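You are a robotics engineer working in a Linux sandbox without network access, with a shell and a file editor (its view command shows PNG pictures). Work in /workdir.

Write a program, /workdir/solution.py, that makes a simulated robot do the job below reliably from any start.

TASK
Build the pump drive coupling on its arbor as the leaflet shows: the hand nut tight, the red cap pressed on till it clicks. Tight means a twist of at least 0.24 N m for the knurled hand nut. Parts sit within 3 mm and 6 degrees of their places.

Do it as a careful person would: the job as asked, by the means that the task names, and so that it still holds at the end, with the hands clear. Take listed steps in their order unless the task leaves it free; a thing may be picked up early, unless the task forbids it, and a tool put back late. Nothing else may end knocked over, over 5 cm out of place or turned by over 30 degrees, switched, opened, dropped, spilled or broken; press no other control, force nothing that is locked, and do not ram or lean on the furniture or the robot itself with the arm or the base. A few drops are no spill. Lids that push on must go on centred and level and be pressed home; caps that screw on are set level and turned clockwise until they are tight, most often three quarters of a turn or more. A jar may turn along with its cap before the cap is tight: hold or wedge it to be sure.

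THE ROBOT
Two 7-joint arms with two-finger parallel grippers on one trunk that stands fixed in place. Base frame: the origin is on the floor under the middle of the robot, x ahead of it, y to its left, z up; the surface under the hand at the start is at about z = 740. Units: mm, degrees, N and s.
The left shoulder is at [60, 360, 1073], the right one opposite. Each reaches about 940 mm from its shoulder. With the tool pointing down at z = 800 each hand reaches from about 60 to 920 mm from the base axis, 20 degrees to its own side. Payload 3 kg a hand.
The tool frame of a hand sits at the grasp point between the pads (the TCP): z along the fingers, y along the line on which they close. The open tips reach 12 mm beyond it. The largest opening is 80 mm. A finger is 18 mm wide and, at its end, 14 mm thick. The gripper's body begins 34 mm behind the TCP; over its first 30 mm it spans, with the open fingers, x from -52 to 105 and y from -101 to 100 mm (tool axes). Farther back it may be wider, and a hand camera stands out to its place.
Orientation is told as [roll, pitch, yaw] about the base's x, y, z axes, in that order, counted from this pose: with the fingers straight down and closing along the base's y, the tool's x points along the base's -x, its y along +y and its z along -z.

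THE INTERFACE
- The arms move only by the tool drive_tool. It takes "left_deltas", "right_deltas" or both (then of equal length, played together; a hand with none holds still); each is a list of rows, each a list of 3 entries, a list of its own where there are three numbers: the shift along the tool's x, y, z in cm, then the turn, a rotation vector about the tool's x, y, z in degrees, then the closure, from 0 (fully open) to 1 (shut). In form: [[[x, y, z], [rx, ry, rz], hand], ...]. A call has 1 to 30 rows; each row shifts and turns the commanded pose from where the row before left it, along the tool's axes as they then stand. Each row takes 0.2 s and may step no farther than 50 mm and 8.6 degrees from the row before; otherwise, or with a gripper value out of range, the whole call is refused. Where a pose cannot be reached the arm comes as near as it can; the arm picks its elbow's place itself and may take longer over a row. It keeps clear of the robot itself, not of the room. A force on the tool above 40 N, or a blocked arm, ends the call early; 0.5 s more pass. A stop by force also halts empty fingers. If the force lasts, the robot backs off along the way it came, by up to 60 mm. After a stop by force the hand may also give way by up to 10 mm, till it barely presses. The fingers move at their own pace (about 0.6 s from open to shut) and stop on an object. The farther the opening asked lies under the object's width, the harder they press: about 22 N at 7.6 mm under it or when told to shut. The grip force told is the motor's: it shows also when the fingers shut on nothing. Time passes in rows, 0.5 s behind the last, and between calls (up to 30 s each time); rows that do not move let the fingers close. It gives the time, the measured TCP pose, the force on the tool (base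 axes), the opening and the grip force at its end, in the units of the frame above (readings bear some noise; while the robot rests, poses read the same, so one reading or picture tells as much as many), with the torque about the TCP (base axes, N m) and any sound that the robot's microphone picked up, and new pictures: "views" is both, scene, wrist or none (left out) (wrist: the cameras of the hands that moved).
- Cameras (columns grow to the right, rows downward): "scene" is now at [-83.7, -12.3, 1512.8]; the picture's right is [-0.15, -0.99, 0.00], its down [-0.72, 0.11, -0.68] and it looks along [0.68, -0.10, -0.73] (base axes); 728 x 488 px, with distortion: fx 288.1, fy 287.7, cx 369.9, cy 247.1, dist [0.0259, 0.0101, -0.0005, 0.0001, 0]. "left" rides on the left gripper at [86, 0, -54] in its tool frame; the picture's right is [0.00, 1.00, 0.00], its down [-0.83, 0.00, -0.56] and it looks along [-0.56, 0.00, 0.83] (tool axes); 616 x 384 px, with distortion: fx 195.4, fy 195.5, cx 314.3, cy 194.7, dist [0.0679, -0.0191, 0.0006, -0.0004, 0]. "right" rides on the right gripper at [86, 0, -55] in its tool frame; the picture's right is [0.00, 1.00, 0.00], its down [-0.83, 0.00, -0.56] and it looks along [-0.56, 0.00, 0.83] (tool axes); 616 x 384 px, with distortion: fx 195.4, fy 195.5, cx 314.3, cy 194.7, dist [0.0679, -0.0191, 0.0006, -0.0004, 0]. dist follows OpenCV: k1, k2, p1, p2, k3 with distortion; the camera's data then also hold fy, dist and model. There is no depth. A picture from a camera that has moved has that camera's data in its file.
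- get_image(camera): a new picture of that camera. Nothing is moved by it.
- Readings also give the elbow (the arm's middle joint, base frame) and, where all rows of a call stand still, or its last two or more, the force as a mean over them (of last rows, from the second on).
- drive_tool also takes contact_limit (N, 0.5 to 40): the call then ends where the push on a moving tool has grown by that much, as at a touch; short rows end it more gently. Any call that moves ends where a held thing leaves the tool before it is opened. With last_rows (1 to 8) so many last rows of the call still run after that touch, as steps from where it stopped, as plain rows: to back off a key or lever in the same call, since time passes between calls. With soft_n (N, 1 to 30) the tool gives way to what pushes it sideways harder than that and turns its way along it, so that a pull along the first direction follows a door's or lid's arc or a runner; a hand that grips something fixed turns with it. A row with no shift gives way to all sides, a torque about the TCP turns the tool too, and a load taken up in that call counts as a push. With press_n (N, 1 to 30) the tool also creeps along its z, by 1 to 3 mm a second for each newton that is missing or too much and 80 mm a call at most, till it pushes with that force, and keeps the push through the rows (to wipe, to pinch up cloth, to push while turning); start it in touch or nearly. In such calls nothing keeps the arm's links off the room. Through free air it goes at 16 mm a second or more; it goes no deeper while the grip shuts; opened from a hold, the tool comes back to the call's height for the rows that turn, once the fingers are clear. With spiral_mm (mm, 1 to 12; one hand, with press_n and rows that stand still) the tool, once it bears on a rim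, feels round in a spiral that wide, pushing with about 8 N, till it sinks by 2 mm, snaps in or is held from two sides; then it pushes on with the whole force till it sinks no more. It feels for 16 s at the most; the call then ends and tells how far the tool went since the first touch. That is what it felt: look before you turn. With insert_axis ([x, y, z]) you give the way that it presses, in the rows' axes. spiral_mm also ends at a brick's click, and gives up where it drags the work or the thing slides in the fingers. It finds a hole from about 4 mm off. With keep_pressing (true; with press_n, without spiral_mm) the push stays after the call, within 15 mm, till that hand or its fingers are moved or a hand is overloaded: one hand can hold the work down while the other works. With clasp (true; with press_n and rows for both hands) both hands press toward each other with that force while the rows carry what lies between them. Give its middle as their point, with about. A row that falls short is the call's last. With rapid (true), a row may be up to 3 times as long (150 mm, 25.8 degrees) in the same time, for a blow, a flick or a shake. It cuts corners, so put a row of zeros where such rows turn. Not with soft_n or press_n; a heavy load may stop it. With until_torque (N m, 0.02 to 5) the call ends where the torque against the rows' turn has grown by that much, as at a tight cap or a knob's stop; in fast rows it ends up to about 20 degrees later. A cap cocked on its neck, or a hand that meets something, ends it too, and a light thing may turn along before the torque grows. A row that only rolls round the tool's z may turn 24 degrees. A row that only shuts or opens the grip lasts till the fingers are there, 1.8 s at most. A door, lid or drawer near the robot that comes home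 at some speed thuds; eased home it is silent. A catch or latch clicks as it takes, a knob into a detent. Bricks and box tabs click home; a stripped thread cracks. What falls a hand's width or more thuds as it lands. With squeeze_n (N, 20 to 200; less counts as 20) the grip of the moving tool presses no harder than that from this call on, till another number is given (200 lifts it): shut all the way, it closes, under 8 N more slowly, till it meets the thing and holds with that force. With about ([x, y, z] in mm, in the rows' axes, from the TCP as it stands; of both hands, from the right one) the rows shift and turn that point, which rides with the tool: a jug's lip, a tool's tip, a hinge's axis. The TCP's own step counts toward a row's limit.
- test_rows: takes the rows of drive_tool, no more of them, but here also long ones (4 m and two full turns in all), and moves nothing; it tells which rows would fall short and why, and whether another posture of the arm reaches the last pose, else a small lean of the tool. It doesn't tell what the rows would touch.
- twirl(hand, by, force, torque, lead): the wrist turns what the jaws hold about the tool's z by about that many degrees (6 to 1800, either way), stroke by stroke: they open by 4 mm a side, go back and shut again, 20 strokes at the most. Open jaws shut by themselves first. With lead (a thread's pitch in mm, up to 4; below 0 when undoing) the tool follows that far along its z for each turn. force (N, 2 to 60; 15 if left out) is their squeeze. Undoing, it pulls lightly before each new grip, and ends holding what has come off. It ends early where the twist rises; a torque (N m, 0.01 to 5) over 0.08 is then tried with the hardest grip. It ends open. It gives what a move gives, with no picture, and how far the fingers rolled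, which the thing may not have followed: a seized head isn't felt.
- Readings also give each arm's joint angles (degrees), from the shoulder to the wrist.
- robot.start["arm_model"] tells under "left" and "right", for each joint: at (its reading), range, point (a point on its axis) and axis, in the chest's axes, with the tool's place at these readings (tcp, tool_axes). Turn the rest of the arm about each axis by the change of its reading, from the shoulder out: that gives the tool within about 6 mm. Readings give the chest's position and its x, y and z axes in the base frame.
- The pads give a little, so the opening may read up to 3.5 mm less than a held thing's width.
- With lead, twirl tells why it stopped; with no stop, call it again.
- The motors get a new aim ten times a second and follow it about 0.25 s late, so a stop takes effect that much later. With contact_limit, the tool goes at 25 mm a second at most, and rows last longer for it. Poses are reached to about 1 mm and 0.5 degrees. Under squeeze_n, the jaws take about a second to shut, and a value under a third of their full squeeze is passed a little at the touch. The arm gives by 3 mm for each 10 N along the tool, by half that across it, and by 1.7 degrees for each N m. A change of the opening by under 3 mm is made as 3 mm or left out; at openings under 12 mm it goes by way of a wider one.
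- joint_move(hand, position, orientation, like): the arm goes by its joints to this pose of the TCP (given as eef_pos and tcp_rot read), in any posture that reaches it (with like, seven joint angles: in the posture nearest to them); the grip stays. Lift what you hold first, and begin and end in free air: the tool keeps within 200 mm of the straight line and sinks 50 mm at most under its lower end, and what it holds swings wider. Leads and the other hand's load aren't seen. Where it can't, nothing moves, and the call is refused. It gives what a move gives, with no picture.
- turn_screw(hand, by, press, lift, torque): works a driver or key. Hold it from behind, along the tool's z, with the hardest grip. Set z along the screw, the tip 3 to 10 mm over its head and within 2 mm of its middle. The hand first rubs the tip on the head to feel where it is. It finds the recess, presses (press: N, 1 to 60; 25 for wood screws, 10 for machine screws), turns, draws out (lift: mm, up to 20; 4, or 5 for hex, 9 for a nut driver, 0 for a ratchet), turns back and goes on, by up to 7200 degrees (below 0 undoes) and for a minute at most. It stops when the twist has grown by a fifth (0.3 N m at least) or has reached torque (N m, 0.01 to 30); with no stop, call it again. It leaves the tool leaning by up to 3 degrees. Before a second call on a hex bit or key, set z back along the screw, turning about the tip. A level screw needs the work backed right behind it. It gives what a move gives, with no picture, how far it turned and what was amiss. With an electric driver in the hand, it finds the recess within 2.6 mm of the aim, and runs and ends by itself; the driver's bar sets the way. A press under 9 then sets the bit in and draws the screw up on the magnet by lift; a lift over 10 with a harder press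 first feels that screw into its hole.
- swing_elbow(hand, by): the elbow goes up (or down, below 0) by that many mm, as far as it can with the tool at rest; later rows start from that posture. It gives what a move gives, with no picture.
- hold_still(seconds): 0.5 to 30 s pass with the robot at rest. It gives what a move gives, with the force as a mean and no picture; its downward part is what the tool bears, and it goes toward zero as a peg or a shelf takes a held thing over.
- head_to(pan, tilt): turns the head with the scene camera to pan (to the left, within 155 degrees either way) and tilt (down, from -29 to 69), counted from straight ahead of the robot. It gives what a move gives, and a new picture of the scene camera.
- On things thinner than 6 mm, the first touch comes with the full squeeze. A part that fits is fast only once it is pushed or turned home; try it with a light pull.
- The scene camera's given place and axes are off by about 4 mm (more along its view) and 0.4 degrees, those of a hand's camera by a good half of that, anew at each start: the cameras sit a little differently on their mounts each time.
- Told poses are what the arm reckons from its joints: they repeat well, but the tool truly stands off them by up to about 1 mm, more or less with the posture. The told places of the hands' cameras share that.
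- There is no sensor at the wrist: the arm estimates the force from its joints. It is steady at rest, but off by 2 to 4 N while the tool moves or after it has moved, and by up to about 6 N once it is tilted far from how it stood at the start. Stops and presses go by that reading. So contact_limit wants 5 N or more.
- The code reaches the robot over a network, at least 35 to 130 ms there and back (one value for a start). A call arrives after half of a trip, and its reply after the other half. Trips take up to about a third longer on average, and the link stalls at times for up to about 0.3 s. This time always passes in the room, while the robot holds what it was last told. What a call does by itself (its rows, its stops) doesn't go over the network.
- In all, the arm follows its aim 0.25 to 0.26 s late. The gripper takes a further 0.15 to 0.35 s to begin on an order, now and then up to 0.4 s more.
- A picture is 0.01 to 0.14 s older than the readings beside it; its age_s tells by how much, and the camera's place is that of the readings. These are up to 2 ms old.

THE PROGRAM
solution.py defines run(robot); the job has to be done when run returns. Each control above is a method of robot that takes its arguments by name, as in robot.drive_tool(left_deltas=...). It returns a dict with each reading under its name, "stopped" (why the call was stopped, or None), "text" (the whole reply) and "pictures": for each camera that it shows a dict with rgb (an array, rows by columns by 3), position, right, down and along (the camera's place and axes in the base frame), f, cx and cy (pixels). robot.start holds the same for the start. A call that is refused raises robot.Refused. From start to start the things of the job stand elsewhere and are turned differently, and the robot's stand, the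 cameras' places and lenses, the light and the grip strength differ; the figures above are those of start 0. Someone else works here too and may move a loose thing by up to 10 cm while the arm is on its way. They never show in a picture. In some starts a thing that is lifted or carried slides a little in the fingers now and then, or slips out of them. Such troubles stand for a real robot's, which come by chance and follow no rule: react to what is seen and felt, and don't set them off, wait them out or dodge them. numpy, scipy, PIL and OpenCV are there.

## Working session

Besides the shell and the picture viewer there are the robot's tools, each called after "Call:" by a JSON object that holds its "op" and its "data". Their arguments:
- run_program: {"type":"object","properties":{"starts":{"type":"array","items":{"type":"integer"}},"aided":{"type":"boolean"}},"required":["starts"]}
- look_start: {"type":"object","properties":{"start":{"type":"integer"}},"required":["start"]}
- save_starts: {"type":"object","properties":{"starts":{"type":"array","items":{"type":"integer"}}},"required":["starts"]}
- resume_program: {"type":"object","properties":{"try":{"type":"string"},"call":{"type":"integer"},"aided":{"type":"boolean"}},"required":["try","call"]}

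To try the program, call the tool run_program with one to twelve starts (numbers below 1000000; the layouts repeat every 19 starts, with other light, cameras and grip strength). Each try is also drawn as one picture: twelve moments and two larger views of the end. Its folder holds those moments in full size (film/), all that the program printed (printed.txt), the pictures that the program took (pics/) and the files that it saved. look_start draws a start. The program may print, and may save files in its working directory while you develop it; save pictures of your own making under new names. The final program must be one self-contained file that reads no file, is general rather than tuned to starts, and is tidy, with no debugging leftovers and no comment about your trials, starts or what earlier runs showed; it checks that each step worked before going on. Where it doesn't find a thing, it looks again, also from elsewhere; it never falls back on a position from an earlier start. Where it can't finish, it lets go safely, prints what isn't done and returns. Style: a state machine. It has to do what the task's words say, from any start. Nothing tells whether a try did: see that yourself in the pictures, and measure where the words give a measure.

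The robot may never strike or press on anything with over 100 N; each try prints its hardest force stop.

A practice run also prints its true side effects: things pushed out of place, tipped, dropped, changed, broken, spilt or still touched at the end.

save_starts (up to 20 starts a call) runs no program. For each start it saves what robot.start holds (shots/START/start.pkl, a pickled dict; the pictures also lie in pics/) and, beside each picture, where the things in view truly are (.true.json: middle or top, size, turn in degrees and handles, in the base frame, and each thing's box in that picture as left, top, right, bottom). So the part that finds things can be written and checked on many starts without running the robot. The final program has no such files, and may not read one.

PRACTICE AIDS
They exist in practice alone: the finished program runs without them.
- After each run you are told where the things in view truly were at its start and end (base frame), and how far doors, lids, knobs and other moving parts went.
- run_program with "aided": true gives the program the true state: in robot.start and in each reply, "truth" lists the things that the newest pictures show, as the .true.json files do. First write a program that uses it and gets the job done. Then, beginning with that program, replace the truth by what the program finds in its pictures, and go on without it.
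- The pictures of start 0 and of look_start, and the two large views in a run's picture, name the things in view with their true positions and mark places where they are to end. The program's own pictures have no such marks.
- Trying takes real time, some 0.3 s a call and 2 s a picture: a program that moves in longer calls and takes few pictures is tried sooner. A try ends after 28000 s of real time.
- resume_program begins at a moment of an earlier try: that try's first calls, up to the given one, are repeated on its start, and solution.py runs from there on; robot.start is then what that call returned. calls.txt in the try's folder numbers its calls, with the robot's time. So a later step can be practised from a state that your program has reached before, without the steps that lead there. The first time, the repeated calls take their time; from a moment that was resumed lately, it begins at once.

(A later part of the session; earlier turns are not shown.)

```bash
cd /workdir; sed -n 340,435p dev/p70_job.py; cat dev/p00_head.py; cat mk.sh
```

```text
            return self.finish
        parts = [part for part in self.loose if part.kind is self.kind]
        if not parts:
            return self.survey
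        self.straighten()
        options = ranked_grasps(self.arms, parts, self.places(), self.bodies())
        for _, grasp in itertools.islice((two for two in options if not self.tried_in_vain(two[1])), 60):
            cost = _  # DBG
            self.grasp, part = grasp, grasp.part
            maybe_overturned = self.kind in self.fallen and not self.kind.flips
            if not part.studied and (part.lean or part.support < SURE or maybe_overturned):
                return self.study
            if self.can_go(grasp.arm, grasp.aim):
                g = self.grasp; note('  grasp', g.arm.name, g.aim.p, g.aim.yaw, g.tilt, 'o', g.opening, 'tip', g.tip, g.along, g.aside, g.back, 'sk', g.skew, 'cost', cost, 'q3', g.arm.joints[2])  # DBG
                return self.approach
        if self.tall[0].margin > 3:
            self.tall[0].margin = 3
            return self.choose
        self.refuted += parts
        return self.survey

    def approach(self):
        """Looks at the part and its neighbours from above, then at the part from close by."""
        grasp, part, arm = self.grasp, self.grasp.part, self.arm
        self.seeking.count("get at the part", 14)
        arm.closure = 0.0
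        self.go(grasp.aim.at_height(TRAVEL))
        if not self.undisturbed(arm.look(), part) and self.seeking.count("look for what was moved") < 2:
            return self.survey
        if grasp.room(self.bodies(part)) <= 0:
            return self.choose
        arm.closure = 1 - grasp.opening / 80
        self.glide(grasp.aim.raised(35))
        fit = examine([arm.look()], part.kind, part.pose, self.bodies(part))
        note('  close', fit.pose.p - part.pose.p, fit.pose.yaw, fit.support, fit.count, dbg_truth(self, fit.pose))  # DBG
        if fit.support > 0.4:
            part.pose = fit.pose
        elif not part.studied:
            return self.miss
        return self.grip if grasp.room(self.bodies(part)) > -1 else self.choose

    def undisturbed(self, view, part):
        """Tells whether the part and what stands round it are still there, and fits them anew."""
        for thing in self.loose + self.holders:
            if norm(thing.centre - part.centre) < 240:
                fit = examine([view], thing.kind, thing.pose, self.bodies(thing))
                note('   nb', thing.kind.name, fit.pose.p - thing.pose.p, round(fit.support, 2), fit.count)  # DBG
                if fit.count >= 12 and thing.support > 0.5 and fit.support < (0.15 if thing.kind is PIN else 0.35):
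                    return False
                if fit.count >= 12 and fit.support > 0.7 and thing in self.loose and not thing.studied:
                    thing.pose = fit.pose
        return True

    def grip(self):
        grasp, part, arm = self.grasp, self.grasp.part, self.arm
        stopped = arm.move(*[grasp.aim.raised(rise) for rise in (25, 4, 2, 0)], step=10, contact_limit=8)
        if norm(arm.pose.p - grasp.aim.p) > 3.5:
            note('  grip short', arm.pose.p - grasp.aim.p, arm.force, stopped)  # DBG
            self.fruitless.append((arm, grasp.aim))
            self.glide(arm.aim.at_height(TRAVEL))
            return self.miss if "force" in (stopped or "") else self.choose
        self.held = self.gripped = grasp.hold(arm.pose)
        arm.open_to(0)
        note('  width', arm.width, 'held', self.held.p)  # DBG
        if not self.holding():
            self.held = None
            arm.open_to(grasp.opening)
            return self.miss
        self.loose.remove(part)
        self.seeking.clear()
        self.put, self.clicked = None, False
        arm.move(arm.aim.raised(20), step=10, free=False)
        return self.carry

    def miss(self):
        """The part wasn't as it seemed: the hand draws back to look again."""
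        print(f"The {self.kind.name} could not be taken where it was seen; looking again.")
        self.refuted.append(self.grasp.part)
        self.glide(self.arm.aim.at_height(TRAVEL))
        return self.survey

    def carry(self):
        """Brings the part over its place; where this hold doesn't allow that, it is set down to be taken anew."""
        if not self.holding():
            return self.lost
        if self.grasp.makeshift or self.grasp.part.suspect:
            return self.stage
        options = ranked_puts(self.arm, self.kind, self.held, self.places(), self.bodies())
        for _, put in itertools.islice(options, 25):
            if self.can_go(self.arm, put.aim(self.held, put.drop)):
                note('  put', put.yaw, put.aim(self.held).tilt, put.drop, 'cost', _)  # DBG
                self.put = put
                self.go(put.aim(self.held).at_height(TRAVEL))
                return self.align
        return self.stage

"""Builds the pump drive coupling on its arbor."""

import collections
import functools
import heapq
import itertools

import cv2
import numpy as np
from scipy.spatial.transform import Rotation


#!/bin/sh
# ./mk.sh        development build;  ./mk.sh final   clean build;  ./mk.sh xN   experiment
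cd /workdir
case "$1" in
final) cat dev/p[0-9][0-9]_*.py | grep -v '# DBG' > solution.py;;
"") cat dev/p[0-9][0-9]_*.py dev/dbg.py > solution.py;;
*) cat dev/p[0-9][0-9]_*.py dev/dbg.py dev/$1.py > solution.py;;
esac
python3 -m py_compile solution.py
```

```bash
cd /workdir; ./mk.sh final; cp solution.py dev_old/final_e.py; wc solution.py; awk 'length>120' solution.py; grep -n -i -E "DBG|note\(|truth|pickle|Spy|open\(" solution.py; python3 -m pyflakes solution.py 2>&1 | head
```

```text
 1965 11213 93418 solution.py
python3.13: No module named pyflakes
```

Call:
{"op": "run_program", "data": {"starts": [193,194,195,196,197,198,199,200,201,202,203,204]}}

```text
start 193: the program ran to its end; ended at 845 s after 370 calls; force stops 0; side effects: none; picture: runs/062_start193/film.png
truly, at the start (base frame, mm): drive pin middle [632.0, 62.0, 762.0], turned -21.0 degrees; coupling bush middle [772.0, -165.0, 757.0], turned -131.0 degrees; drive pin middle [701.0, 61.0, 762.0], turned -102.0 degrees; coupling bush middle [708.0, -291.0, 757.0], turned 6.0 degrees; drive pin middle [574.0, 355.0, 762.0], turned 177.0 degrees; coupling bush middle [795.0, -344.0, 757.0], turned 18.0 degrees; drive pin middle [631.0, 100.0, 762.0], turned 66.0 degrees; coupling bush middle [791.0, -412.0, 757.0], turned -135.0 degrees; square-bore drive hub middle [524.0, 29.0, 753.0], turned 54.0 degrees; spacer collar middle [543.0, 244.0, 745.0], turned 135.0 degrees; pump-side hub middle [515.0, -211.0, 756.0], turned -157.0 degrees; thrust washer middle [702.0, -420.0, 754.0], turned -76.0 degrees; knurled hand nut middle [743.0, -228.0, 748.0], turned 120.0 degrees; thread guard cap middle [665.0, 132.0, 747.0], turned -151.0 degrees; washer stand middle [702.0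, -420.0, 746.0], turned -76.0 degrees; pin rack middle [775.0, 190.0, 750.0], turned -90.0 degrees
truly, at the end (base frame, mm): drive pin middle [711.0, -91.0, 788.0], turned 159.0 degrees; coupling bush middle [659.0, -91.0, 793.0], turned -52.0 degrees; coupling bush middle [711.0, -91.0, 793.0], turned -123.0 degrees; drive pin middle [711.0, -39.0, 788.0], turned -101.0 degrees; coupling bush middle [659.0, -39.0, 793.0], turned 19.0 degrees; drive pin middle [659.0, -39.0, 788.0], turned -7.0 degrees; coupling bush middle [711.0, -39.0, 793.0], turned 146.0 degrees; square-bore drive hub middle [685.0, -65.0, 777.0], turned 0.0 degrees; pump-side hub middle [685.0, -65.0, 816.0], turned -89.0 degrees; thrust washer middle [685.0, -64.0, 834.0], turned 16.0 degrees; knurled hand nut middle [685.0, -65.0, 844.0], turned 77.0 degrees; thread guard cap middle [685.0, -65.0, 863.0], turned 173.0 degrees
The coupling is built.

start 194: the program ran to its end; ended at 819 s after 362 calls; force stops 0; side effects: none; picture: runs/062_start194/film.png
truly, at the start (base frame, mm): drive pin middle [719.0, 180.0, 762.0], turned -37.0 degrees; coupling bush middle [572.0, -118.0, 757.0], turned -76.0 degrees; drive pin middle [750.0, 131.0, 762.0], turned 53.0 degrees; coupling bush middle [539.0, -266.0, 757.0], turned 163.0 degrees; drive pin middle [658.0, 387.0, 762.0], turned 76.0 degrees; coupling bush middle [757.0, 24.0, 757.0], turned 164.0 degrees; drive pin middle [504.0, 196.0, 762.0], turned 38.0 degrees; coupling bush middle [673.0, -108.0, 757.0], turned -180.0 degrees; square-bore drive hub middle [424.0, 341.0, 753.0], turned 13.0 degrees; spacer collar middle [664.0, 475.0, 745.0], turned 152.0 degrees; pump-side hub middle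 [449.0, 70.0, 756.0], turned 163.0 degrees; thrust washer middle [649.0, -250.0, 754.0], turned -92.0 degrees; knurled hand nut middle [499.0, -75.0, 748.0], turned 156.0 degrees; thread guard cap middle [668.0, 344.0, 747.0], turned 13.0 degrees; washer stand middle [649.0, -250.0, 746.0], turned -92.0 degrees; pin rack middle [725.0, 340.0, 750.0], turned -90.0 degrees
truly, at the end (base frame, mm): drive pin middle [609.0, 59.0, 788.0], turned -87.0 degrees; coupling bush middle [661.0, 59.0, 793.0], turned -16.0 degrees; drive pin middle [609.0, 111.0, 788.0], turned -136.0 degrees; coupling bush middle [609.0, 112.0, 793.0], turned -107.0 degrees; drive pin middle [661.0, 112.0, 788.0], turned 146.0 degrees; coupling bush middle [609.0, 59.0, 793.0], turned -167.0 degrees; coupling bush middle [661.0, 112.0, 793.0], turned 21.0 degrees; square-bore drive hub middle [635.0, 85.0, 777.0], turned 1.0 degrees; pump-side hub middle [635.0, 85.0, 816.0], turned 180.0 degrees; thrust washer middle [635.0, 85.0, 834.0], turned 12.0 degrees; knurled hand nut middle [635.0, 85.0, 844.0], turned 71.0 degrees; thread guard cap middle [635.0, 85.0, 863.0], turned -59.0 degrees
The coupling is built.

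start 195: the program ran to its end; ended at 881 s after 393 calls; force stops 0; side effects: none; picture: runs/062_start195/film.png
truly, at the start (base frame, mm): drive pin middle [678.0, 366.0, 762.0], turned -130.0 degrees; coupling bush middle [741.0, -247.0, 757.0], turned -156.0 degrees; drive pin middle [740.0, 118.0, 762.0], turned 80.0 degrees; coupling bush middle [783.0, -197.0, 757.0], turned -94.0 degrees; drive pin middle [745.0, -123.0, 762.0], turned 57.0 degrees; coupling bush middle [633.0, -435.0, 757.0], turned 70.0 degrees; drive pin middle [745.0, -41.0, 762.0], turned 15.0 degrees; coupling bush middle [737.0, -411.0, 757.0], turned -102.0 degrees; square-bore drive hub middle [577.0, 214.0, 753.0], turned 35.0 degrees; spacer collar middle [524.0, -41.0, 745.0], turned 164.0 degrees; pump-side hub middle [616.0, -213.0, 756.0], turned 163.0 degrees; thrust washer middle [582.0, -361.0, 754.0], turned -92.0 degrees; knurled hand nut middle [461.0, -113.0, 748.0], turned 132.0 degrees; thread guard cap middle [759.0, 56.0, 747.0], turned -173.0 degrees; pin rack middle [725.0, 240.0, 750.0], turned -90.0 degrees; washer stand middle [582.0, -361.0, 746.0], turned -92.0 degrees
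truly, at the end (base frame, mm): drive pin middle [660.0, 12.0, 788.0], turned -56.0 degrees; coupling bush middle [609.0, 11.0, 793.0], turned -65.0 degrees; drive pin middle [609.0, -42.0, 788.0], turned 63.0 degrees; coupling bush middle [610.0, -42.0, 793.0], turned 107.0 degrees; coupling bush middle [661.0, 12.0, 793.0], turned 105.0 degrees; drive pin middle [608.0, 11.0, 788.0], turned -15.0 degrees; coupling bush middle [662.0, -40.0, 793.0], turned -172.0 degrees; square-bore drive hub middle [635.0, -15.0, 777.0], turned 1.0 degrees; pump-side hub middle [635.0, -15.0, 816.0], turned -179.0 degrees; thrust washer middle [635.0, -14.0, 834.0], turned 13.0 degrees; knurled hand nut middle [635.0, -15.0, 844.0], turned 60.0 degrees; thread guard cap middle [635.0, -15.0, 863.0], turned 122.0 degrees
The coupling is built.

start 196: the program ran to its end; ended at 1565 s after 692 calls; force stops 0; side effects: none; picture: runs/062_start196/film.png
truly, at the start (base frame, mm): drive pin middle [650.0, 279.0, 762.0], turned -104.0 degrees; coupling bush middle [543.0, 19.0, 757.0], turned 41.0 degrees; drive pin middle [765.0, 6.0, 762.0], turned 105.0 degrees; coupling bush middle [531.0, -52.0, 757.0], turned -46.0 degrees; drive pin middle [822.0, 208.0, 762.0], turned -9.0 degrees; coupling bush middle [711.0, -275.0, 757.0], turned 63.0 degrees; drive pin middle [490.0, -62.0, 762.0], turned -140.0 degrees; coupling bush middle [804.0, -374.0, 757.0], turned 0.0 degrees; square-bore drive hub middle [614.0, 135.0, 753.0], turned -87.0 degrees; spacer collar middle [482.0, 1.0, 745.0], turned 98.0 degrees; pump-side hub middle [575.0, -215.0, 756.0], turned 72.0 degrees; thrust washer middle [545.0, -347.0, 754.0], turned -73.0 degrees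; knurled hand nut middle [752.0, -196.0, 748.0], turned -91.0 degrees; thread guard cap middle [578.0, 232.0, 747.0], turned -81.0 degrees; pin rack middle [725.0, 190.0, 750.0], turned -90.0 degrees; washer stand middle [545.0, -347.0, 746.0], turned -73.0 degrees
truly, at the end (base frame, mm): drive pin middle [608.0, -90.0, 788.0], turned -174.0 degrees; coupling bush middle [609.0, -38.0, 793.0], turned 35.0 degrees; drive pin middle [660.0, -92.0, 788.0], turned -105.0 degrees; coupling bush middle [661.0, -91.0, 793.0], turned 144.0 degrees; drive pin middle [609.0, -38.0, 788.0], turned -40.0 degrees; coupling bush middle [661.0, -39.0, 793.0], turned 72.0 degrees; drive pin middle [662.0, -39.0, 788.0], turned -121.0 degrees; coupling bush middle [608.0, -91.0, 793.0], turned -17.0 degrees; square-bore drive hub middle [635.0, -65.0, 777.0], turned 89.0 degrees; pump-side hub middle [635.0, -65.0, 816.0], turned 90.0 degrees; thrust washer middle [635.0, -65.0, 834.0], turned -74.0 degrees; knurled hand nut middle [635.0, -65.0, 844.0], turned -101.0 degrees; thread guard cap middle [635.0, -65.0, 863.0], turned -109.0 degrees
The bush has slipped out of the fingers; looking for it.
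The washer has slipped out of the fingers; looking for it.
The nut has slipped out of the fingers; looking for it.
The nut has slipped out of the fingers; looking for it.
The coupling is built.

start 197: the program ran to its end; ended at 903 s after 392 calls; force stops 0; side effects: none; picture: runs/062_start197/film.png
truly, at the start (base frame, mm): drive pin middle [393.0, 161.0, 762.0], turned -109.0 degrees; coupling bush middle [789.0, 30.0, 757.0], turned -129.0 degrees; drive pin middle [589.0, 427.0, 762.0], turned 77.0 degrees; coupling bush middle [667.0, -320.0, 757.0], turned 83.0 degrees; drive pin middle [726.0, 101.0, 762.0], turned 99.0 degrees; coupling bush middle [681.0, -19.0, 757.0], turned -78.0 degrees; drive pin middle [776.0, 73.0, 762.0], turned -6.0 degrees; coupling bush middle [634.0, -108.0, 757.0], turned 52.0 degrees; square-bore drive hub middle [571.0, 298.0, 753.0], turned 83.0 degrees; spacer collar middle [459.0, 131.0, 745.0], turned 80.0 degrees; pump-side hub middle [525.0, -106.0, 756.0], turned -117.0 degrees; thrust washer middle [516.0, -246.0, 754.0], turned -100.0 degrees; knurled hand nut middle [641.0, -212.0, 748.0], turned -55.0 degrees; thread guard cap middle [773.0, 270.0, 747.0], turned -136.0 degrees; washer stand middle [516.0, -246.0, 746.0], turned -100.0 degrees; pin rack middle [725.0, 340.0, 750.0], turned -90.0 degrees
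truly, at the end (base frame, mm): drive pin middle [662.0, 111.0, 788.0], turned -1.0 degrees; coupling bush middle [661.0, 111.0, 793.0], turned 51.0 degrees; coupling bush middle [609.0, 111.0, 793.0], turned 160.0 degrees; drive pin middle [609.0, 59.0, 788.0], turned 128.0 degrees; coupling bush middle [609.0, 59.0, 793.0], turned -97.0 degrees; drive pin middle [609.0, 112.0, 788.0], turned 173.0 degrees; coupling bush middle [662.0, 59.0, 793.0], turned 152.0 degrees; square-bore drive hub middle [635.0, 85.0, 777.0], turned 0.0 degrees; pump-side hub middle [635.0, 85.0, 816.0], turned -90.0 degrees; thrust washer middle [635.0, 85.0, 834.0], turned 44.0 degrees; knurled hand nut middle [635.0, 85.0, 844.0], turned -97.0 degrees; thread guard cap middle [635.0, 85.0, 863.0], turned 165.0 degrees
The coupling is built.

start 198: the program ran to its end; ended at 929 s after 403 calls; force stops 0; side effects: none; picture: runs/062_start198/film.png
truly, at the start (base frame, mm): drive pin middle [892.0, 210.0, 762.0], turned 112.0 degrees; coupling bush middle [781.0, -26.0, 757.0], turned -125.0 degrees; drive pin middle [674.0, 109.0, 762.0], turned -8.0 degrees; coupling bush middle [725.0, -19.0, 757.0], turned 39.0 degrees; drive pin middle [516.0, 275.0, 762.0], turned -106.0 degrees; coupling bush middle [494.0, -100.0, 757.0], turned 15.0 degrees; drive pin middle [628.0, 92.0, 762.0], turned -161.0 degrees; coupling bush middle [688.0, -462.0, 757.0], turned 98.0 degrees; square-bore drive hub middle [488.0, 143.0, 753.0], turned 108.0 degrees; spacer collar middle [539.0, -23.0, 745.0], turned 11.0 degrees; pump-side hub middle [694.0, -284.0, 756.0], turned 29.0 degrees; thrust washer middle [487.0, -377.0, 754.0], turned -53.0 degrees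; knurled hand nut middle [512.0, -218.0, 748.0], turned -158.0 degrees; thread guard cap middle [592.0, 87.0, 747.0], turned 140.0 degrees; pin rack middle [725.0, 190.0, 750.0], turned -90.0 degrees; washer stand middle [487.0, -377.0, 746.0], turned -53.0 degrees
truly, at the end (base frame, mm): drive pin middle [609.0, -39.0, 788.0], turned 132.0 degrees; coupling bush middle [609.0, -39.0, 793.0], turned -139.0 degrees; drive pin middle [661.0, -92.0, 788.0], turned 144.0 degrees; coupling bush middle [609.0, -91.0, 793.0], turned 19.0 degrees; drive pin middle [609.0, -91.0, 788.0], turned -166.0 degrees; coupling bush middle [661.0, -39.0, 793.0], turned 27.0 degrees; drive pin middle [661.0, -39.0, 788.0], turned 70.0 degrees; coupling bush middle [662.0, -91.0, 793.0], turned 29.0 degrees; square-bore drive hub middle [635.0, -65.0, 777.0], turned 0.0 degrees; pump-side hub middle [635.0, -65.0, 816.0], turned 90.0 degrees; thrust washer middle [635.0, -66.0, 834.0], turned 11.0 degrees; knurled hand nut middle [635.0, -65.0, 844.0], turned 144.0 degrees; thread guard cap middle [635.0, -65.0, 863.0], turned 119.0 degrees
The coupling is built.

start 199: the program ran to its end; ended at 922 s after 424 calls; force stops 0; side effects: none; picture: runs/062_start199/film.png
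truly, at the start (base frame, mm): drive pin middle [635.0, 257.0, 762.0], turned -137.0 degrees; coupling bush middle [770.0, -58.0, 757.0], turned -99.0 degrees; drive pin middle [645.0, 210.0, 762.0], turned -146.0 degrees; coupling bush middle [647.0, -369.0, 757.0], turned 47.0 degrees; drive pin middle [773.0, 111.0, 762.0], turned 70.0 degrees; coupling bush middle [857.0, -340.0, 757.0], turned 39.0 degrees; drive pin middle [730.0, 118.0, 762.0], turned 138.0 degrees; coupling bush middle [575.0, -291.0, 757.0], turned -18.0 degrees; square-bore drive hub middle [549.0, 430.0, 753.0], turned 69.0 degrees; spacer collar middle [488.0, 125.0, 745.0], turned -130.0 degrees; pump-side hub middle [465.0, -83.0, 756.0], turned -135.0 degrees; thrust washer middle [675.0, -261.0, 754.0], turned -116.0 degrees; knurled hand nut middle [824.0, -173.0, 748.0], turned -64.0 degrees; thread guard cap middle [807.0, 382.0, 747.0], turned 99.0 degrees; washer stand middle [675.0, -261.0, 746.0], turned -116.0 degrees; pin rack middle [725.0, 340.0, 750.0], turned -90.0 degrees
truly, at the end (base frame, mm): drive pin middle [662.0, 112.0, 788.0], turned -47.0 degrees; coupling bush middle [661.0, 112.0, 793.0], turned 101.0 degrees; coupling bush middle [609.0, 111.0, 793.0], turned 134.0 degrees; drive pin middle [609.0, 112.0, 788.0], turned -160.0 degrees; coupling bush middle [609.0, 59.0, 793.0], turned 99.0 degrees; drive pin middle [609.0, 59.0, 788.0], turned 158.0 degrees; coupling bush middle [662.0, 60.0, 793.0], turned -128.0 degrees; square-bore drive hub middle [635.0, 86.0, 777.0], turned 0.0 degrees; pump-side hub middle [635.0, 85.0, 816.0], turned -89.0 degrees; thrust washer middle [635.0, 85.0, 834.0], turned 17.0 degrees; knurled hand nut middle [635.0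, 85.0, 844.0], turned -78.0 degrees; thread guard cap middle [635.0, 85.0, 863.0], turned 79.0 degrees
The bush could not be taken where it was seen; looking again.
The coupling is built.

start 200: the program ran to its end; ended at 881 s after 390 calls; force stops 0; side effects: none; picture: runs/062_start200/film.png
truly, at the start (base frame, mm): drive pin middle [583.0, 212.0, 762.0], turned 166.0 degrees; coupling bush middle [544.0, -478.0, 757.0], turned -148.0 degrees; drive pin middle [460.0, 114.0, 762.0], turned 124.0 degrees; coupling bush middle [765.0, -173.0, 757.0], turned -26.0 degrees; drive pin middle [768.0, -44.0, 762.0], turned -138.0 degrees; coupling bush middle [760.0, -410.0, 757.0], turned 132.0 degrees; drive pin middle [608.0, 61.0, 762.0], turned 136.0 degrees; coupling bush middle [736.0, -467.0, 757.0], turned 122.0 degrees; square-bore drive hub middle [471.0, -72.0, 753.0], turned -95.0 degrees; spacer collar middle [538.0, 191.0, 745.0], turned -89.0 degrees; pump-side hub middle [678.0, -282.0, 756.0], turned -161.0 degrees; thrust washer middle [610.0, -447.0, 754.0], turned -91.0 degrees; knurled hand nut middle [566.0, -254.0, 748.0], turned 36.0 degrees; thread guard cap middle [498.0, 274.0, 747.0], turned -100.0 degrees; pin rack middle [725.0, 140.0, 750.0], turned -90.0 degrees; washer stand middle [610.0, -447.0, 746.0], turned -91.0 degrees
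truly, at the end (base frame, mm): drive pin middle [609.0, -89.0, 788.0], turned 17.0 degrees; coupling bush middle [661.0, -141.0, 793.0], turned 151.0 degrees; drive pin middle [661.0, -141.0, 788.0], turned 5.0 degrees; coupling bush middle [609.0, -141.0, 793.0], turned 139.0 degrees; coupling bush middle [609.0, -89.0, 793.0], turned 148.0 degrees; drive pin middle [661.0, -89.0, 788.0], turned 100.0 degrees; coupling bush middle [661.0, -89.0, 793.0], turned 131.0 degrees; square-bore drive hub middle [635.0, -115.0, 777.0], turned -91.0 degrees; pump-side hub middle [635.0, -115.0, 816.0], turned -179.0 degrees; thrust washer middle [635.0, -115.0, 834.0], turned 14.0 degrees; knurled hand nut middle [635.0, -115.0, 844.0], turned -6.0 degrees; thread guard cap middle [635.0, -115.0, 863.0], turned 169.0 degrees
The pin could not be taken where it was seen; looking again.
The coupling is built.

start 201: the program ran to its end; ended at 896 s after 409 calls; force stops 0; side effects: none; picture: runs/062_start201/film.png
truly, at the start (base frame, mm): drive pin middle [704.0, -29.0, 762.0], turned 41.0 degrees; coupling bush middle [769.0, -357.0, 757.0], turned 140.0 degrees; drive pin middle [470.0, 168.0, 762.0], turned 115.0 degrees; coupling bush middle [488.0, -398.0, 757.0], turned -65.0 degrees; drive pin middle [479.0, 120.0, 762.0], turned 13.0 degrees; coupling bush middle [548.0, -100.0, 757.0], turned -122.0 degrees; drive pin middle [743.0, -39.0, 762.0], turned -3.0 degrees; coupling bush middle [634.0, -130.0, 757.0], turned -106.0 degrees; square-bore drive hub middle [612.0, 173.0, 753.0], turned -67.0 degrees; spacer collar middle [536.0, 298.0, 745.0], turned -18.0 degrees; pump-side hub middle [701.0, -240.0, 756.0], turned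 91.0 degrees; thrust washer middle [600.0, -324.0, 754.0], turned -89.0 degrees; knurled hand nut middle [706.0, -382.0, 748.0], turned 7.0 degrees; thread guard cap middle [447.0, -50.0, 747.0], turned -125.0 degrees; washer stand middle [600.0, -324.0, 746.0], turned -89.0 degrees; pin rack middle [725.0, 240.0, 750.0], turned -90.0 degrees
truly, at the end (base frame, mm): drive pin middle [609.0, -41.0, 788.0], turned 91.0 degrees; coupling bush middle [609.0, -41.0, 793.0], turned 160.0 degrees; drive pin middle [662.0, -41.0, 788.0], turned 125.0 degrees; coupling bush middle [662.0, -41.0, 793.0], turned -163.0 degrees; coupling bush middle [661.0, 11.0, 793.0], turned -71.0 degrees; drive pin middle [609.0, 11.0, 788.0], turned -12.0 degrees; coupling bush middle [609.0, 11.0, 793.0], turned -87.0 degrees; square-bore drive hub middle [635.0, -15.0, 777.0], turned -90.0 degrees; spacer collar middle [635.0, -15.0, 795.0], turned -88.0 degrees; pump-side hub middle [635.0, -15.0, 816.0], turned 91.0 degrees; thrust washer middle [635.0, -15.0, 834.0], turned -16.0 degrees; knurled hand nut middle [635.0, -15.0, 844.0], turned -10.0 degrees; thread guard cap middle [635.0, -15.0, 863.0], turned -129.0 degrees
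The coupling is built.

start 202: the program ran to its end; ended at 1045 s after 454 calls; force stops 0; side effects: none; picture: runs/062_start202/film.png
truly, at the start (base frame, mm): drive pin middle [530.0, 138.0, 762.0], turned 31.0 degrees; coupling bush middle [769.0, 13.0, 757.0], turned -113.0 degrees; drive pin middle [663.0, 320.0, 762.0], turned 141.0 degrees; coupling bush middle [706.0, -284.0, 757.0], turned 126.0 degrees; drive pin middle [669.0, -104.0, 762.0], turned -137.0 degrees; coupling bush middle [883.0, -339.0, 757.0], turned -160.0 degrees; drive pin middle [770.0, 335.0, 762.0], turned -8.0 degrees; coupling bush middle [781.0, -288.0, 757.0], turned -108.0 degrees; square-bore drive hub middle [466.0, 15.0, 753.0], turned 65.0 degrees; spacer collar middle [840.0, 254.0, 745.0], turned 27.0 degrees; pump-side hub middle [602.0, -198.0, 756.0], turned 31.0 degrees; thrust washer middle [506.0, -327.0, 754.0], turned -68.0 degrees; knurled hand nut middle [735.0, -152.0, 748.0], turned -122.0 degrees; thread guard cap middle [648.0, 149.0, 747.0], turned 102.0 degrees; coupling leaflet middle [924.0, -68.0, 873.0], turned -89.0 degrees; pin rack middle [725.0, 240.0, 750.0], turned -90.0 degrees
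truly, at the end (base frame, mm): drive pin middle [662.0, 10.0, 788.0], turned 131.0 degrees; coupling bush middle [608.0, -40.0, 793.0], turned -109.0 degrees; drive pin middle [610.0, 12.0, 788.0], turned -31.0 degrees; coupling bush middle [660.0, -42.0, 793.0], turned 62.0 degrees; coupling bush middle [610.0, 12.0, 793.0], turned 73.0 degrees; drive pin middle [608.0, -40.0, 788.0], turned 0.0 degrees; coupling bush middle [662.0, 10.0, 793.0], turned 129.0 degrees; square-bore drive hub middle [635.0, -15.0, 777.0], turned -2.0 degrees; pump-side hub middle [635.0, -15.0, 816.0], turned 177.0 degrees; thrust washer middle [635.0, -16.0, 834.0], turned 15.0 degrees; knurled hand nut middle [635.0, -15.0, 844.0], turned -128.0 degrees; thread guard cap middle [635.0, -15.0, 863.0], turned 156.0 degrees
The pin could not be taken where it was seen; looking again.
The bush could not be taken where it was seen; looking again.
The coupling is built.

start 203: the program ran to its end; ended at 872 s after 397 calls; force stops 1, the hardest at 40 N; side effects: none; picture: runs/062_start203/film.png
truly, at the start (base frame, mm): drive pin middle [604.0, 164.0, 762.0], turned -94.0 degrees; coupling bush middle [652.0, -508.0, 757.0], turned 112.0 degrees; drive pin middle [725.0, 253.0, 762.0], turned -11.0 degrees; coupling bush middle [835.0, -330.0, 757.0], turned -161.0 degrees; drive pin middle [703.0, 51.0, 762.0], turned 105.0 degrees; coupling bush middle [663.0, -424.0, 757.0], turned 119.0 degrees; drive pin middle [945.0, 264.0, 762.0], turned 176.0 degrees; coupling bush middle [856.0, -451.0, 757.0], turned -130.0 degrees; square-bore drive hub middle [521.0, 38.0, 753.0], turned 163.0 degrees; spacer collar middle [686.0, 386.0, 745.0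], turned 132.0 degrees; pump-side hub middle [740.0, -214.0, 756.0], turned -129.0 degrees; thrust washer middle [498.0, -351.0, 754.0], turned -74.0 degrees; knurled hand nut middle [798.0, -49.0, 748.0], turned 24.0 degrees; thread guard cap middle [847.0, 76.0, 747.0], turned 50.0 degrees; washer stand middle [498.0, -351.0, 746.0], turned -74.0 degrees
truly, at the end (base frame, mm): drive pin middle [711.0, -91.0, 788.0], turned 25.0 degrees; coupling bush middle [711.0, -38.0, 793.0], turned 157.0 degrees; drive pin middle [711.0, -39.0, 788.0], turned 17.0 degrees; coupling bush middle [658.0, -39.0, 793.0], turned -165.0 degrees; drive pin middle [659.0, -92.0, 788.0], turned 61.0 degrees; coupling bush middle [712.0, -91.0, 793.0], turned 20.0 degrees; drive pin middle [658.0, -39.0, 788.0], turned 1.0 degrees; coupling bush middle [659.0, -92.0, 793.0], turned -60.0 degrees; square-bore drive hub middle [685.0, -65.0, 777.0], turned -179.0 degrees; pump-side hub middle [685.0, -65.0, 816.0], turned -89.0 degrees; knurled hand nut middle [685.0, -65.0, 844.0], turned -147.0 degrees; thread guard cap middle [685.0, -65.0, 863.0], turned 81.0 degrees
The coupling is built.

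start 204: the program ran to its end; ended at 923 s after 411 calls; force stops 0; side effects: none; picture: runs/062_start204/film.png
truly, at the start (base frame, mm): drive pin middle [598.0, 249.0, 762.0], turned 0.0 degrees; coupling bush middle [604.0, -311.0, 757.0], turned -33.0 degrees; drive pin middle [557.0, 193.0, 762.0], turned 49.0 degrees; coupling bush middle [749.0, -92.0, 757.0], turned 58.0 degrees; drive pin middle [764.0, 25.0, 762.0], turned -1.0 degrees; coupling bush middle [703.0, -422.0, 757.0], turned 88.0 degrees; drive pin middle [500.0, 372.0, 762.0], turned 55.0 degrees; coupling bush middle [681.0, -230.0, 757.0], turned -159.0 degrees; square-bore drive hub middle [824.0, 344.0, 753.0], turned -101.0 degrees; spacer collar middle [449.0, 206.0, 745.0], turned -87.0 degrees; pump-side hub middle [778.0, -309.0, 756.0], turned -5.0 degrees; thrust washer middle [597.0, -176.0, 754.0], turned -98.0 degrees; knurled hand nut middle [524.0, 22.0, 748.0], turned -84.0 degrees; thread guard cap middle [777.0, 78.0, 747.0], turned 91.0 degrees; washer stand middle [597.0, -176.0, 746.0], turned -98.0 degrees; pin rack middle [725.0, 290.0, 750.0], turned -90.0 degrees
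truly, at the end (base frame, mm): drive pin middle [609.0, 9.0, 788.0], turned -62.0 degrees; coupling bush middle [661.0, 9.0, 793.0], turned -114.0 degrees; coupling bush middle [609.0, 9.0, 793.0], turned 113.0 degrees; drive pin middle [609.0, 61.0, 788.0], turned -61.0 degrees; coupling bush middle [661.0, 62.0, 793.0], turned 109.0 degrees; drive pin middle [661.0, 61.0, 788.0], turned 126.0 degrees; coupling bush middle [608.0, 61.0, 793.0], turned -98.0 degrees; square-bore drive hub middle [635.0, 35.0, 777.0], turned 180.0 degrees; pump-side hub middle [635.0, 35.0, 816.0], turned 1.0 degrees; thrust washer middle [635.0, 35.0, 834.0], turned -14.0 degrees; knurled hand nut middle [635.0, 35.0, 844.0], turned 141.0 degrees; thread guard cap middle [635.0, 35.0, 863.0], turned 36.0 degrees
The coupling is built.
```

View /workdir/runs/062_start203/film.png

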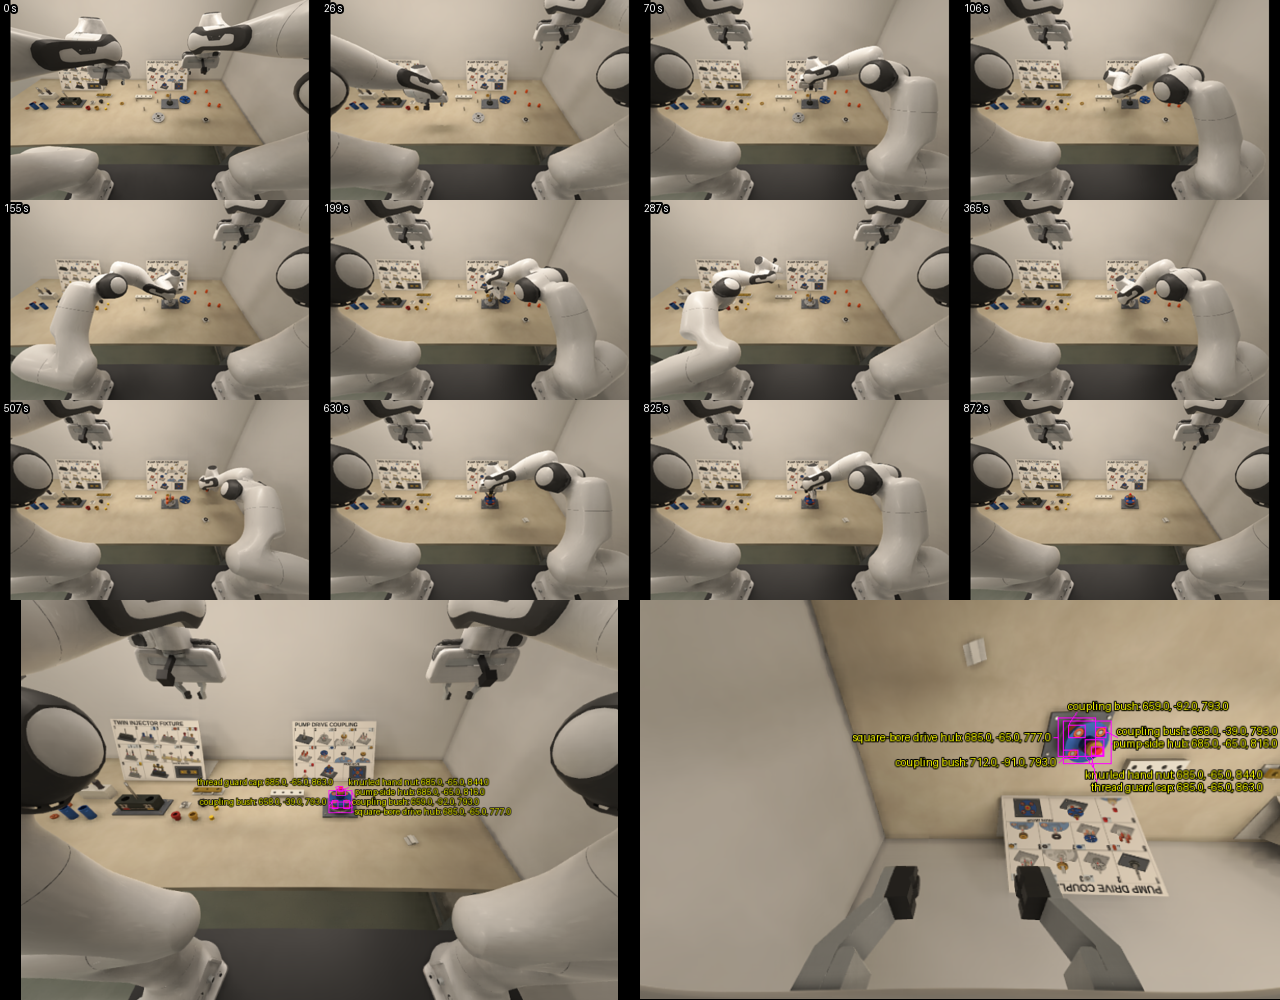

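```bash
cd /workdir; ls runs/062_start203 runs/062_start203/film runs/062_start203/pics | head -120 | tr '\n' ' '; echo; tail -75 runs/062_start203/calls.txt | awk '{printf "%s %s %s | ", $1,$2,$4}'
```

```text
runs/062_start203: calls.txt film film.png pics printed.txt solution.py  runs/062_start203/film: 00_0s.png 01_26s.png 02_70s.png 03_106s.png 04_155s.png 05_199s.png 06_287s.png 07_365s.png 08_507s.png 09_630s.png 10_825s.png 11_872s.png  runs/062_start203/pics: 000_left.json 000_left.png 000_right.json 000_right.png 000_scene.json 000_scene.png 005_right.json 005_right.png 008_right.json 008_right.png 010_right.json 010_right.png 013_right.json 013_right.png 017_left.json 017_left.png 019_left.json 019_left.png 022_left.json 022_left.png 024_left.json 024_left.png 027_left.json 027_left.png 029_left.json 029_left.png 032_left.json 032_left.png 038_right.json 038_right.png 040_right.json 040_right.png 043_right.json 043_right.png 047_right.json 047_right.png 050_right.json 050_right.png 059_right.json 059_right.png 067_right.json 067_right.png 072_left.json 072_left.png 074_left.json 074_left.png 083_left.json 083_left.png 089_left.json 089_left.png 095_right.json 095_right.png 098_right.json 098_right.png 107_right.json 107_right.png 116_right.json 116_right.png 121_left.json 121_left.png 123_left.json 123_left.png 131_left.json 131_left.png 136_left.json 136_left.png 140_left.json 140_left.png 142_left.json 142_left.png 150_left.json 150_left.png 155_left.json 155_left.png 159_left.json 159_left.png 161_left.json 161_left.png 175_right.json 175_right.png 179_right.json 179_right.png 182_right.json 182_right.png 185_right.json 185_right.png 189_right.json 189_right.png 191_right.json 191_right.png 198_right.json 198_right.png 204_right.json 204_right.png 208_right.json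 208_right.png 211_right.json 
323 674.9 drive_tool | 324 681.5 drive_tool | 325 682.4 drive_tool | 326 684.1 drive_tool | 327 690.6 drive_tool | 328 691.8 drive_tool | 329 698.3 drive_tool | 330 699.3 drive_tool | 331 700.9 drive_tool | 332 707.5 drive_tool | 333 709.1 drive_tool | 334 715.6 drive_tool | 335 716.6 drive_tool | 336 718.2 drive_tool | 337 724.8 drive_tool | 338 726.4 drive_tool | 339 732.9 drive_tool | 340 733.9 drive_tool | 341 735.5 drive_tool | 342 742.1 drive_tool | 343 743.2 drive_tool | 344 749.8 drive_tool | 345 750.8 drive_tool | 346 752.4 drive_tool | 347 759.0 drive_tool | 348 760.1 drive_tool | 349 766.7 drive_tool | 350 767.6 drive_tool | 351 769.3 drive_tool | 352 775.9 drive_tool | 353 777.0 drive_tool | 354 783.6 drive_tool | 355 784.5 drive_tool | 356 785.7 drive_tool | 357 792.2 drive_tool | 358 793.4 drive_tool | 359 799.3 drive_tool | 360 801.0 drive_tool | 361 805.8 drive_tool | 362 806.7 drive_tool | 363 811.7 drive_tool | 364 813.5 drive_tool | 365 815.0 drive_tool | 366 816.1 drive_tool | 367 818.1 drive_tool | 368 819.7 drive_tool | 369 820.9 drive_tool | 370 822.0 drive_tool | 371 823.6 drive_tool | 372 825.3 drive_tool | 373 826.2 drive_tool | 374 827.3 drive_tool | 375 829.1 drive_tool | 376 829.1 get_image | 377 834.5 drive_tool | 378 834.6 test_rows | 379 841.2 drive_tool | 380 841.3 get_image | 381 843.8 drive_tool | 382 843.9 get_image | 383 846.1 drive_tool | 384 847.5 drive_tool | 385 848.4 drive_tool | 386 848.5 test_rows | 387 852.3 drive_tool | 388 854.6 drive_tool | 389 854.6 get_image | 390 856.1 drive_tool | 391 858.9 drive_tool | 392 860.5 drive_tool | 393 862.0 drive_tool | 394 864.2 drive_tool | 395 866.0 drive_tool | 396 866.0 get_image | 397 872.3 drive_tool | 
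```

```bash
cd /workdir; grep -h -o "passed its limit at [0-9]* N" runs/*/log.txt | sort | uniq -c; grep -l "passed its limit" runs/*/log.txt | tr '\n' ' '; echo; ls dev dev_old; for r in 053_start95 054_start175 055_start93 056_start142 057_start93 058_start175; do echo == $r; tail -40 runs/$r/log.txt | cut -c1-170; done 2>/dev/null | head -230
```

```text
      9 passed its limit at 40 N
      1 passed its limit at 48 N
runs/018_start18/log.txt runs/018_start7/log.txt runs/020_start5/log.txt runs/029_start17/log.txt runs/034_start23/log.txt runs/061_start190/log.txt 
dev:
al.py
an.sh
c1.py
c2.py
c3.py
c4.py
cs.py
dbg.py
dims.py
dv.py
e1.py
e2.py
e3.py
e4.py
ed.py
ev.py
ev2.py
fs.py
fs2.py
g1.py
g2.py
geo.py
i1.py
k1.py
k2.py
layouts.pkl
lib0.py
meas0.py
mont.py
mounts.pkl
mounts2.pkl
n1.py
n2.py
n3.py
n4.py
n5.py
n6.py
p00_head.py
p10_geom.py
p20_models.py
p30_view.py
p40_find.py
p50_arm.py
p60_plan.py
p70_job.py
pins.py
r136.py
r155.py
r91.py
r94.py
rep.py
rod.py
rod2.py
se.py
se2.py
se3.py
st.py
sv.py
t1.py
t10.py
t11.py
t12.py
t13.py
t14.py
t15.py
t16.py
t17.py
t2.py
t3.py
t5.py
t6.py
t7.py
t8.py
t9.py
tl.py
truth.py
v1.py
v2.py
v3.py
w1.py
x1.py
x10.py
x11.py
x12.py
x13.py
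x14.py
x15.py
x2.py
x3.py
x3b.py
x4.py
x5.py
x6.py
x7.py
x8.py
x9.py
xcur.py
xlib.py
y1.py

dev_old:
cs.py
dbg.py
dev_048
dev_051
dims.py
dv.py
e1.py
e2.py
e3.py
e4.py
final_a.py
final_b.py
final_c.py
final_d.py
final_e.py
geo.py
lib0.py
meas0.py
mont.py
mounts.pkl
mounts2.pkl
p00_head.py
p10_geom.py
p20_models.py
p30_view.py
p50_arm.py
sv.py
t1.py
t2.py
t3.py
truth.py
x1.py
x2.py
x3.py
x3b.py
x4.py
xlib.py
== 053_start95
   pic 65
   pic 67
   pic 69
   pic 71
   pic 73
   pic 75
   pic 77
   pic 79
   pic 81
   pic 83
   pic 85
   pic 87
   pic 89
   pic 91
   pic 93
   pic 95
   pic 97
   pic 99
   pic 101
   pic 103
   pic 105
   pic 107
   pic 109
   pic 111
   pic 113
   pic 115
   pic 117
   pic 119
   pic 121
   pic 123
   pic 125
   pic 127
   pic 129
   pic 131
   pic 133
   pic 135
   pic 137
   pic 139
   pic 141
   pic 143
== 054_start175
   pic 84
   pic 86
   pic 88
   pic 90
   pic 92
   pic 94
   pic 96
   pic 98
   pic 100
   pic 102
   pic 104
   pic 106
   pic 108
   pic 110
   pic 112
   pic 114
   pic 116
   pic 118
   pic 120
   pic 122
   pic 124
   pic 126
   pic 128
   pic 130
   pic 132
   pic 134
   pic 136
   pic 138
   pic 140
   pic 142
   pic 144
   pic 146
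   pic 148
   pic 150
   pic 152
   pic 154
   pic 156
   pic 158
   pic 160
   pic 162
== 055_start93
   pic 84
   pic 86
   pic 88
   pic 90
   pic 92
   pic 94
   pic 96
   pic 98
   pic 100
   pic 102
   pic 104
   pic 106
   pic 108
   pic 110
   pic 112
   pic 114
   pic 116
   pic 118
   pic 120
   pic 122
   pic 124
   pic 126
   pic 128
   pic 130
   pic 132
   pic 134
   pic 136
   pic 138
   pic 140
   pic 142
   pic 144
   pic 146
   pic 148
   pic 150
   pic 152
   pic 154
   pic 156
   pic 158
   pic 160
   pic 162
== 056_start142
   pic 84
   pic 86
   pic 88
   pic 90
   pic 92
   pic 94
   pic 96
   pic 98
   pic 100
   pic 102
   pic 104
   pic 106
   pic 108
   pic 110
   pic 112
   pic 114
   pic 116
   pic 118
   pic 120
   pic 122
   pic 124
   pic 126
   pic 128
   pic 130
   pic 132
   pic 134
   pic 136
   pic 138
   pic 140
   pic 142
   pic 144
   pic 146
   pic 148
   pic 150
   pic 152
   pic 154
   pic 156
   pic 158
   pic 160
   pic 162
== 057_start93
   pic 42
   pic 47
   pic 52
   pic 57
   pic 62
   pic 67
   pic 72
   pic 77
   pic 82
   pic 87
   pic 92
   pic 97
   pic 102
   pic 107
   [110] stopped in row 2 (right hand): the torque grew by the amount asked; the commanded pose is now the measured one
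   pic 112
   [115] stopped in row 2 (right hand): the torque grew by the amount asked; the commanded pose is now the measured one
   pic 117
   pic 122
   [125] stopped in row 2 (right hand): the torque grew by the amount asked; the commanded pose is now the measured one
   pic 127
   [130] stopped in row 2 (right hand): the torque grew by the amount asked; the commanded pose is now the measured one
   pic 132
   pic 137
   [140] stopped in row 2 (right hand): the torque grew by the amount asked; the commanded pose is now the measured one
   pic 142
   [145] stopped in row 2 (right hand): the torque grew by the amount asked; the commanded pose is now the measured one
   pic 147
   [150] stopped in row 2 (right hand): the torque grew by the amount asked; the commanded pose is now the measured one
   pic 152
   [155] stopped in row 4 (right hand): the torque grew by the amount asked; the commanded pose is now the measured one
   pic 157
   [160] stopped in row 2 (right hand): the torque grew by the amount asked; the commanded pose is now the measured one
   pic 162
   [165] stopped in row 3 (right hand): the torque grew by the amount asked; the commanded pose is now the measured one
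   pic 167
   [170] stopped in row 3 (right hand): the torque grew by the amount asked; the commanded pose is now the measured one
   pic 172
   pic 177
   pic 182
== 058_start175
   [139] stopped in row 6 (right hand): the torque grew by the amount asked; the commanded pose is now the measured one
   pic 141
   [144] stopped in row 10 (right hand): the torque grew by the amount asked; the commanded pose is now the measured one
   pic 146
   pic 151
   [154] stopped in row 3 (right hand): the torque grew by the amount asked; the commanded pose is now the measured one
   pic 156
   pic 161
   [164] stopped in row 2 (right hand): the torque grew by the amount asked; the commanded pose is now the measured one
   pic 166
   [169] stopped in row 2 (right hand): the torque grew by the amount asked; the commanded pose is now the measured one
   pic 171
   [174] stopped in row 3 (right hand): the torque grew by the amount asked; the commanded pose is now the measured one
   pic 176
   [179] stopped in row 2 (right hand): the torque grew by the amount asked; the commanded pose is now the measured one
   pic 181
   [184] stopped in row 2 (right hand): the torque grew by the amount asked; the commanded pose is now the measured one
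   pic 186
   [189] stopped in row 2 (right hand): the torque grew by the amount asked; the commanded pose is now the measured one
   pic 191
   [194] stopped in row 2 (right hand): the torque grew by the amount asked; the commanded pose is now the measured one
   pic 196
   [199] stopped in row 2 (right hand): the torque grew by the amount asked; the commanded pose is now the measured one
   pic 201
```

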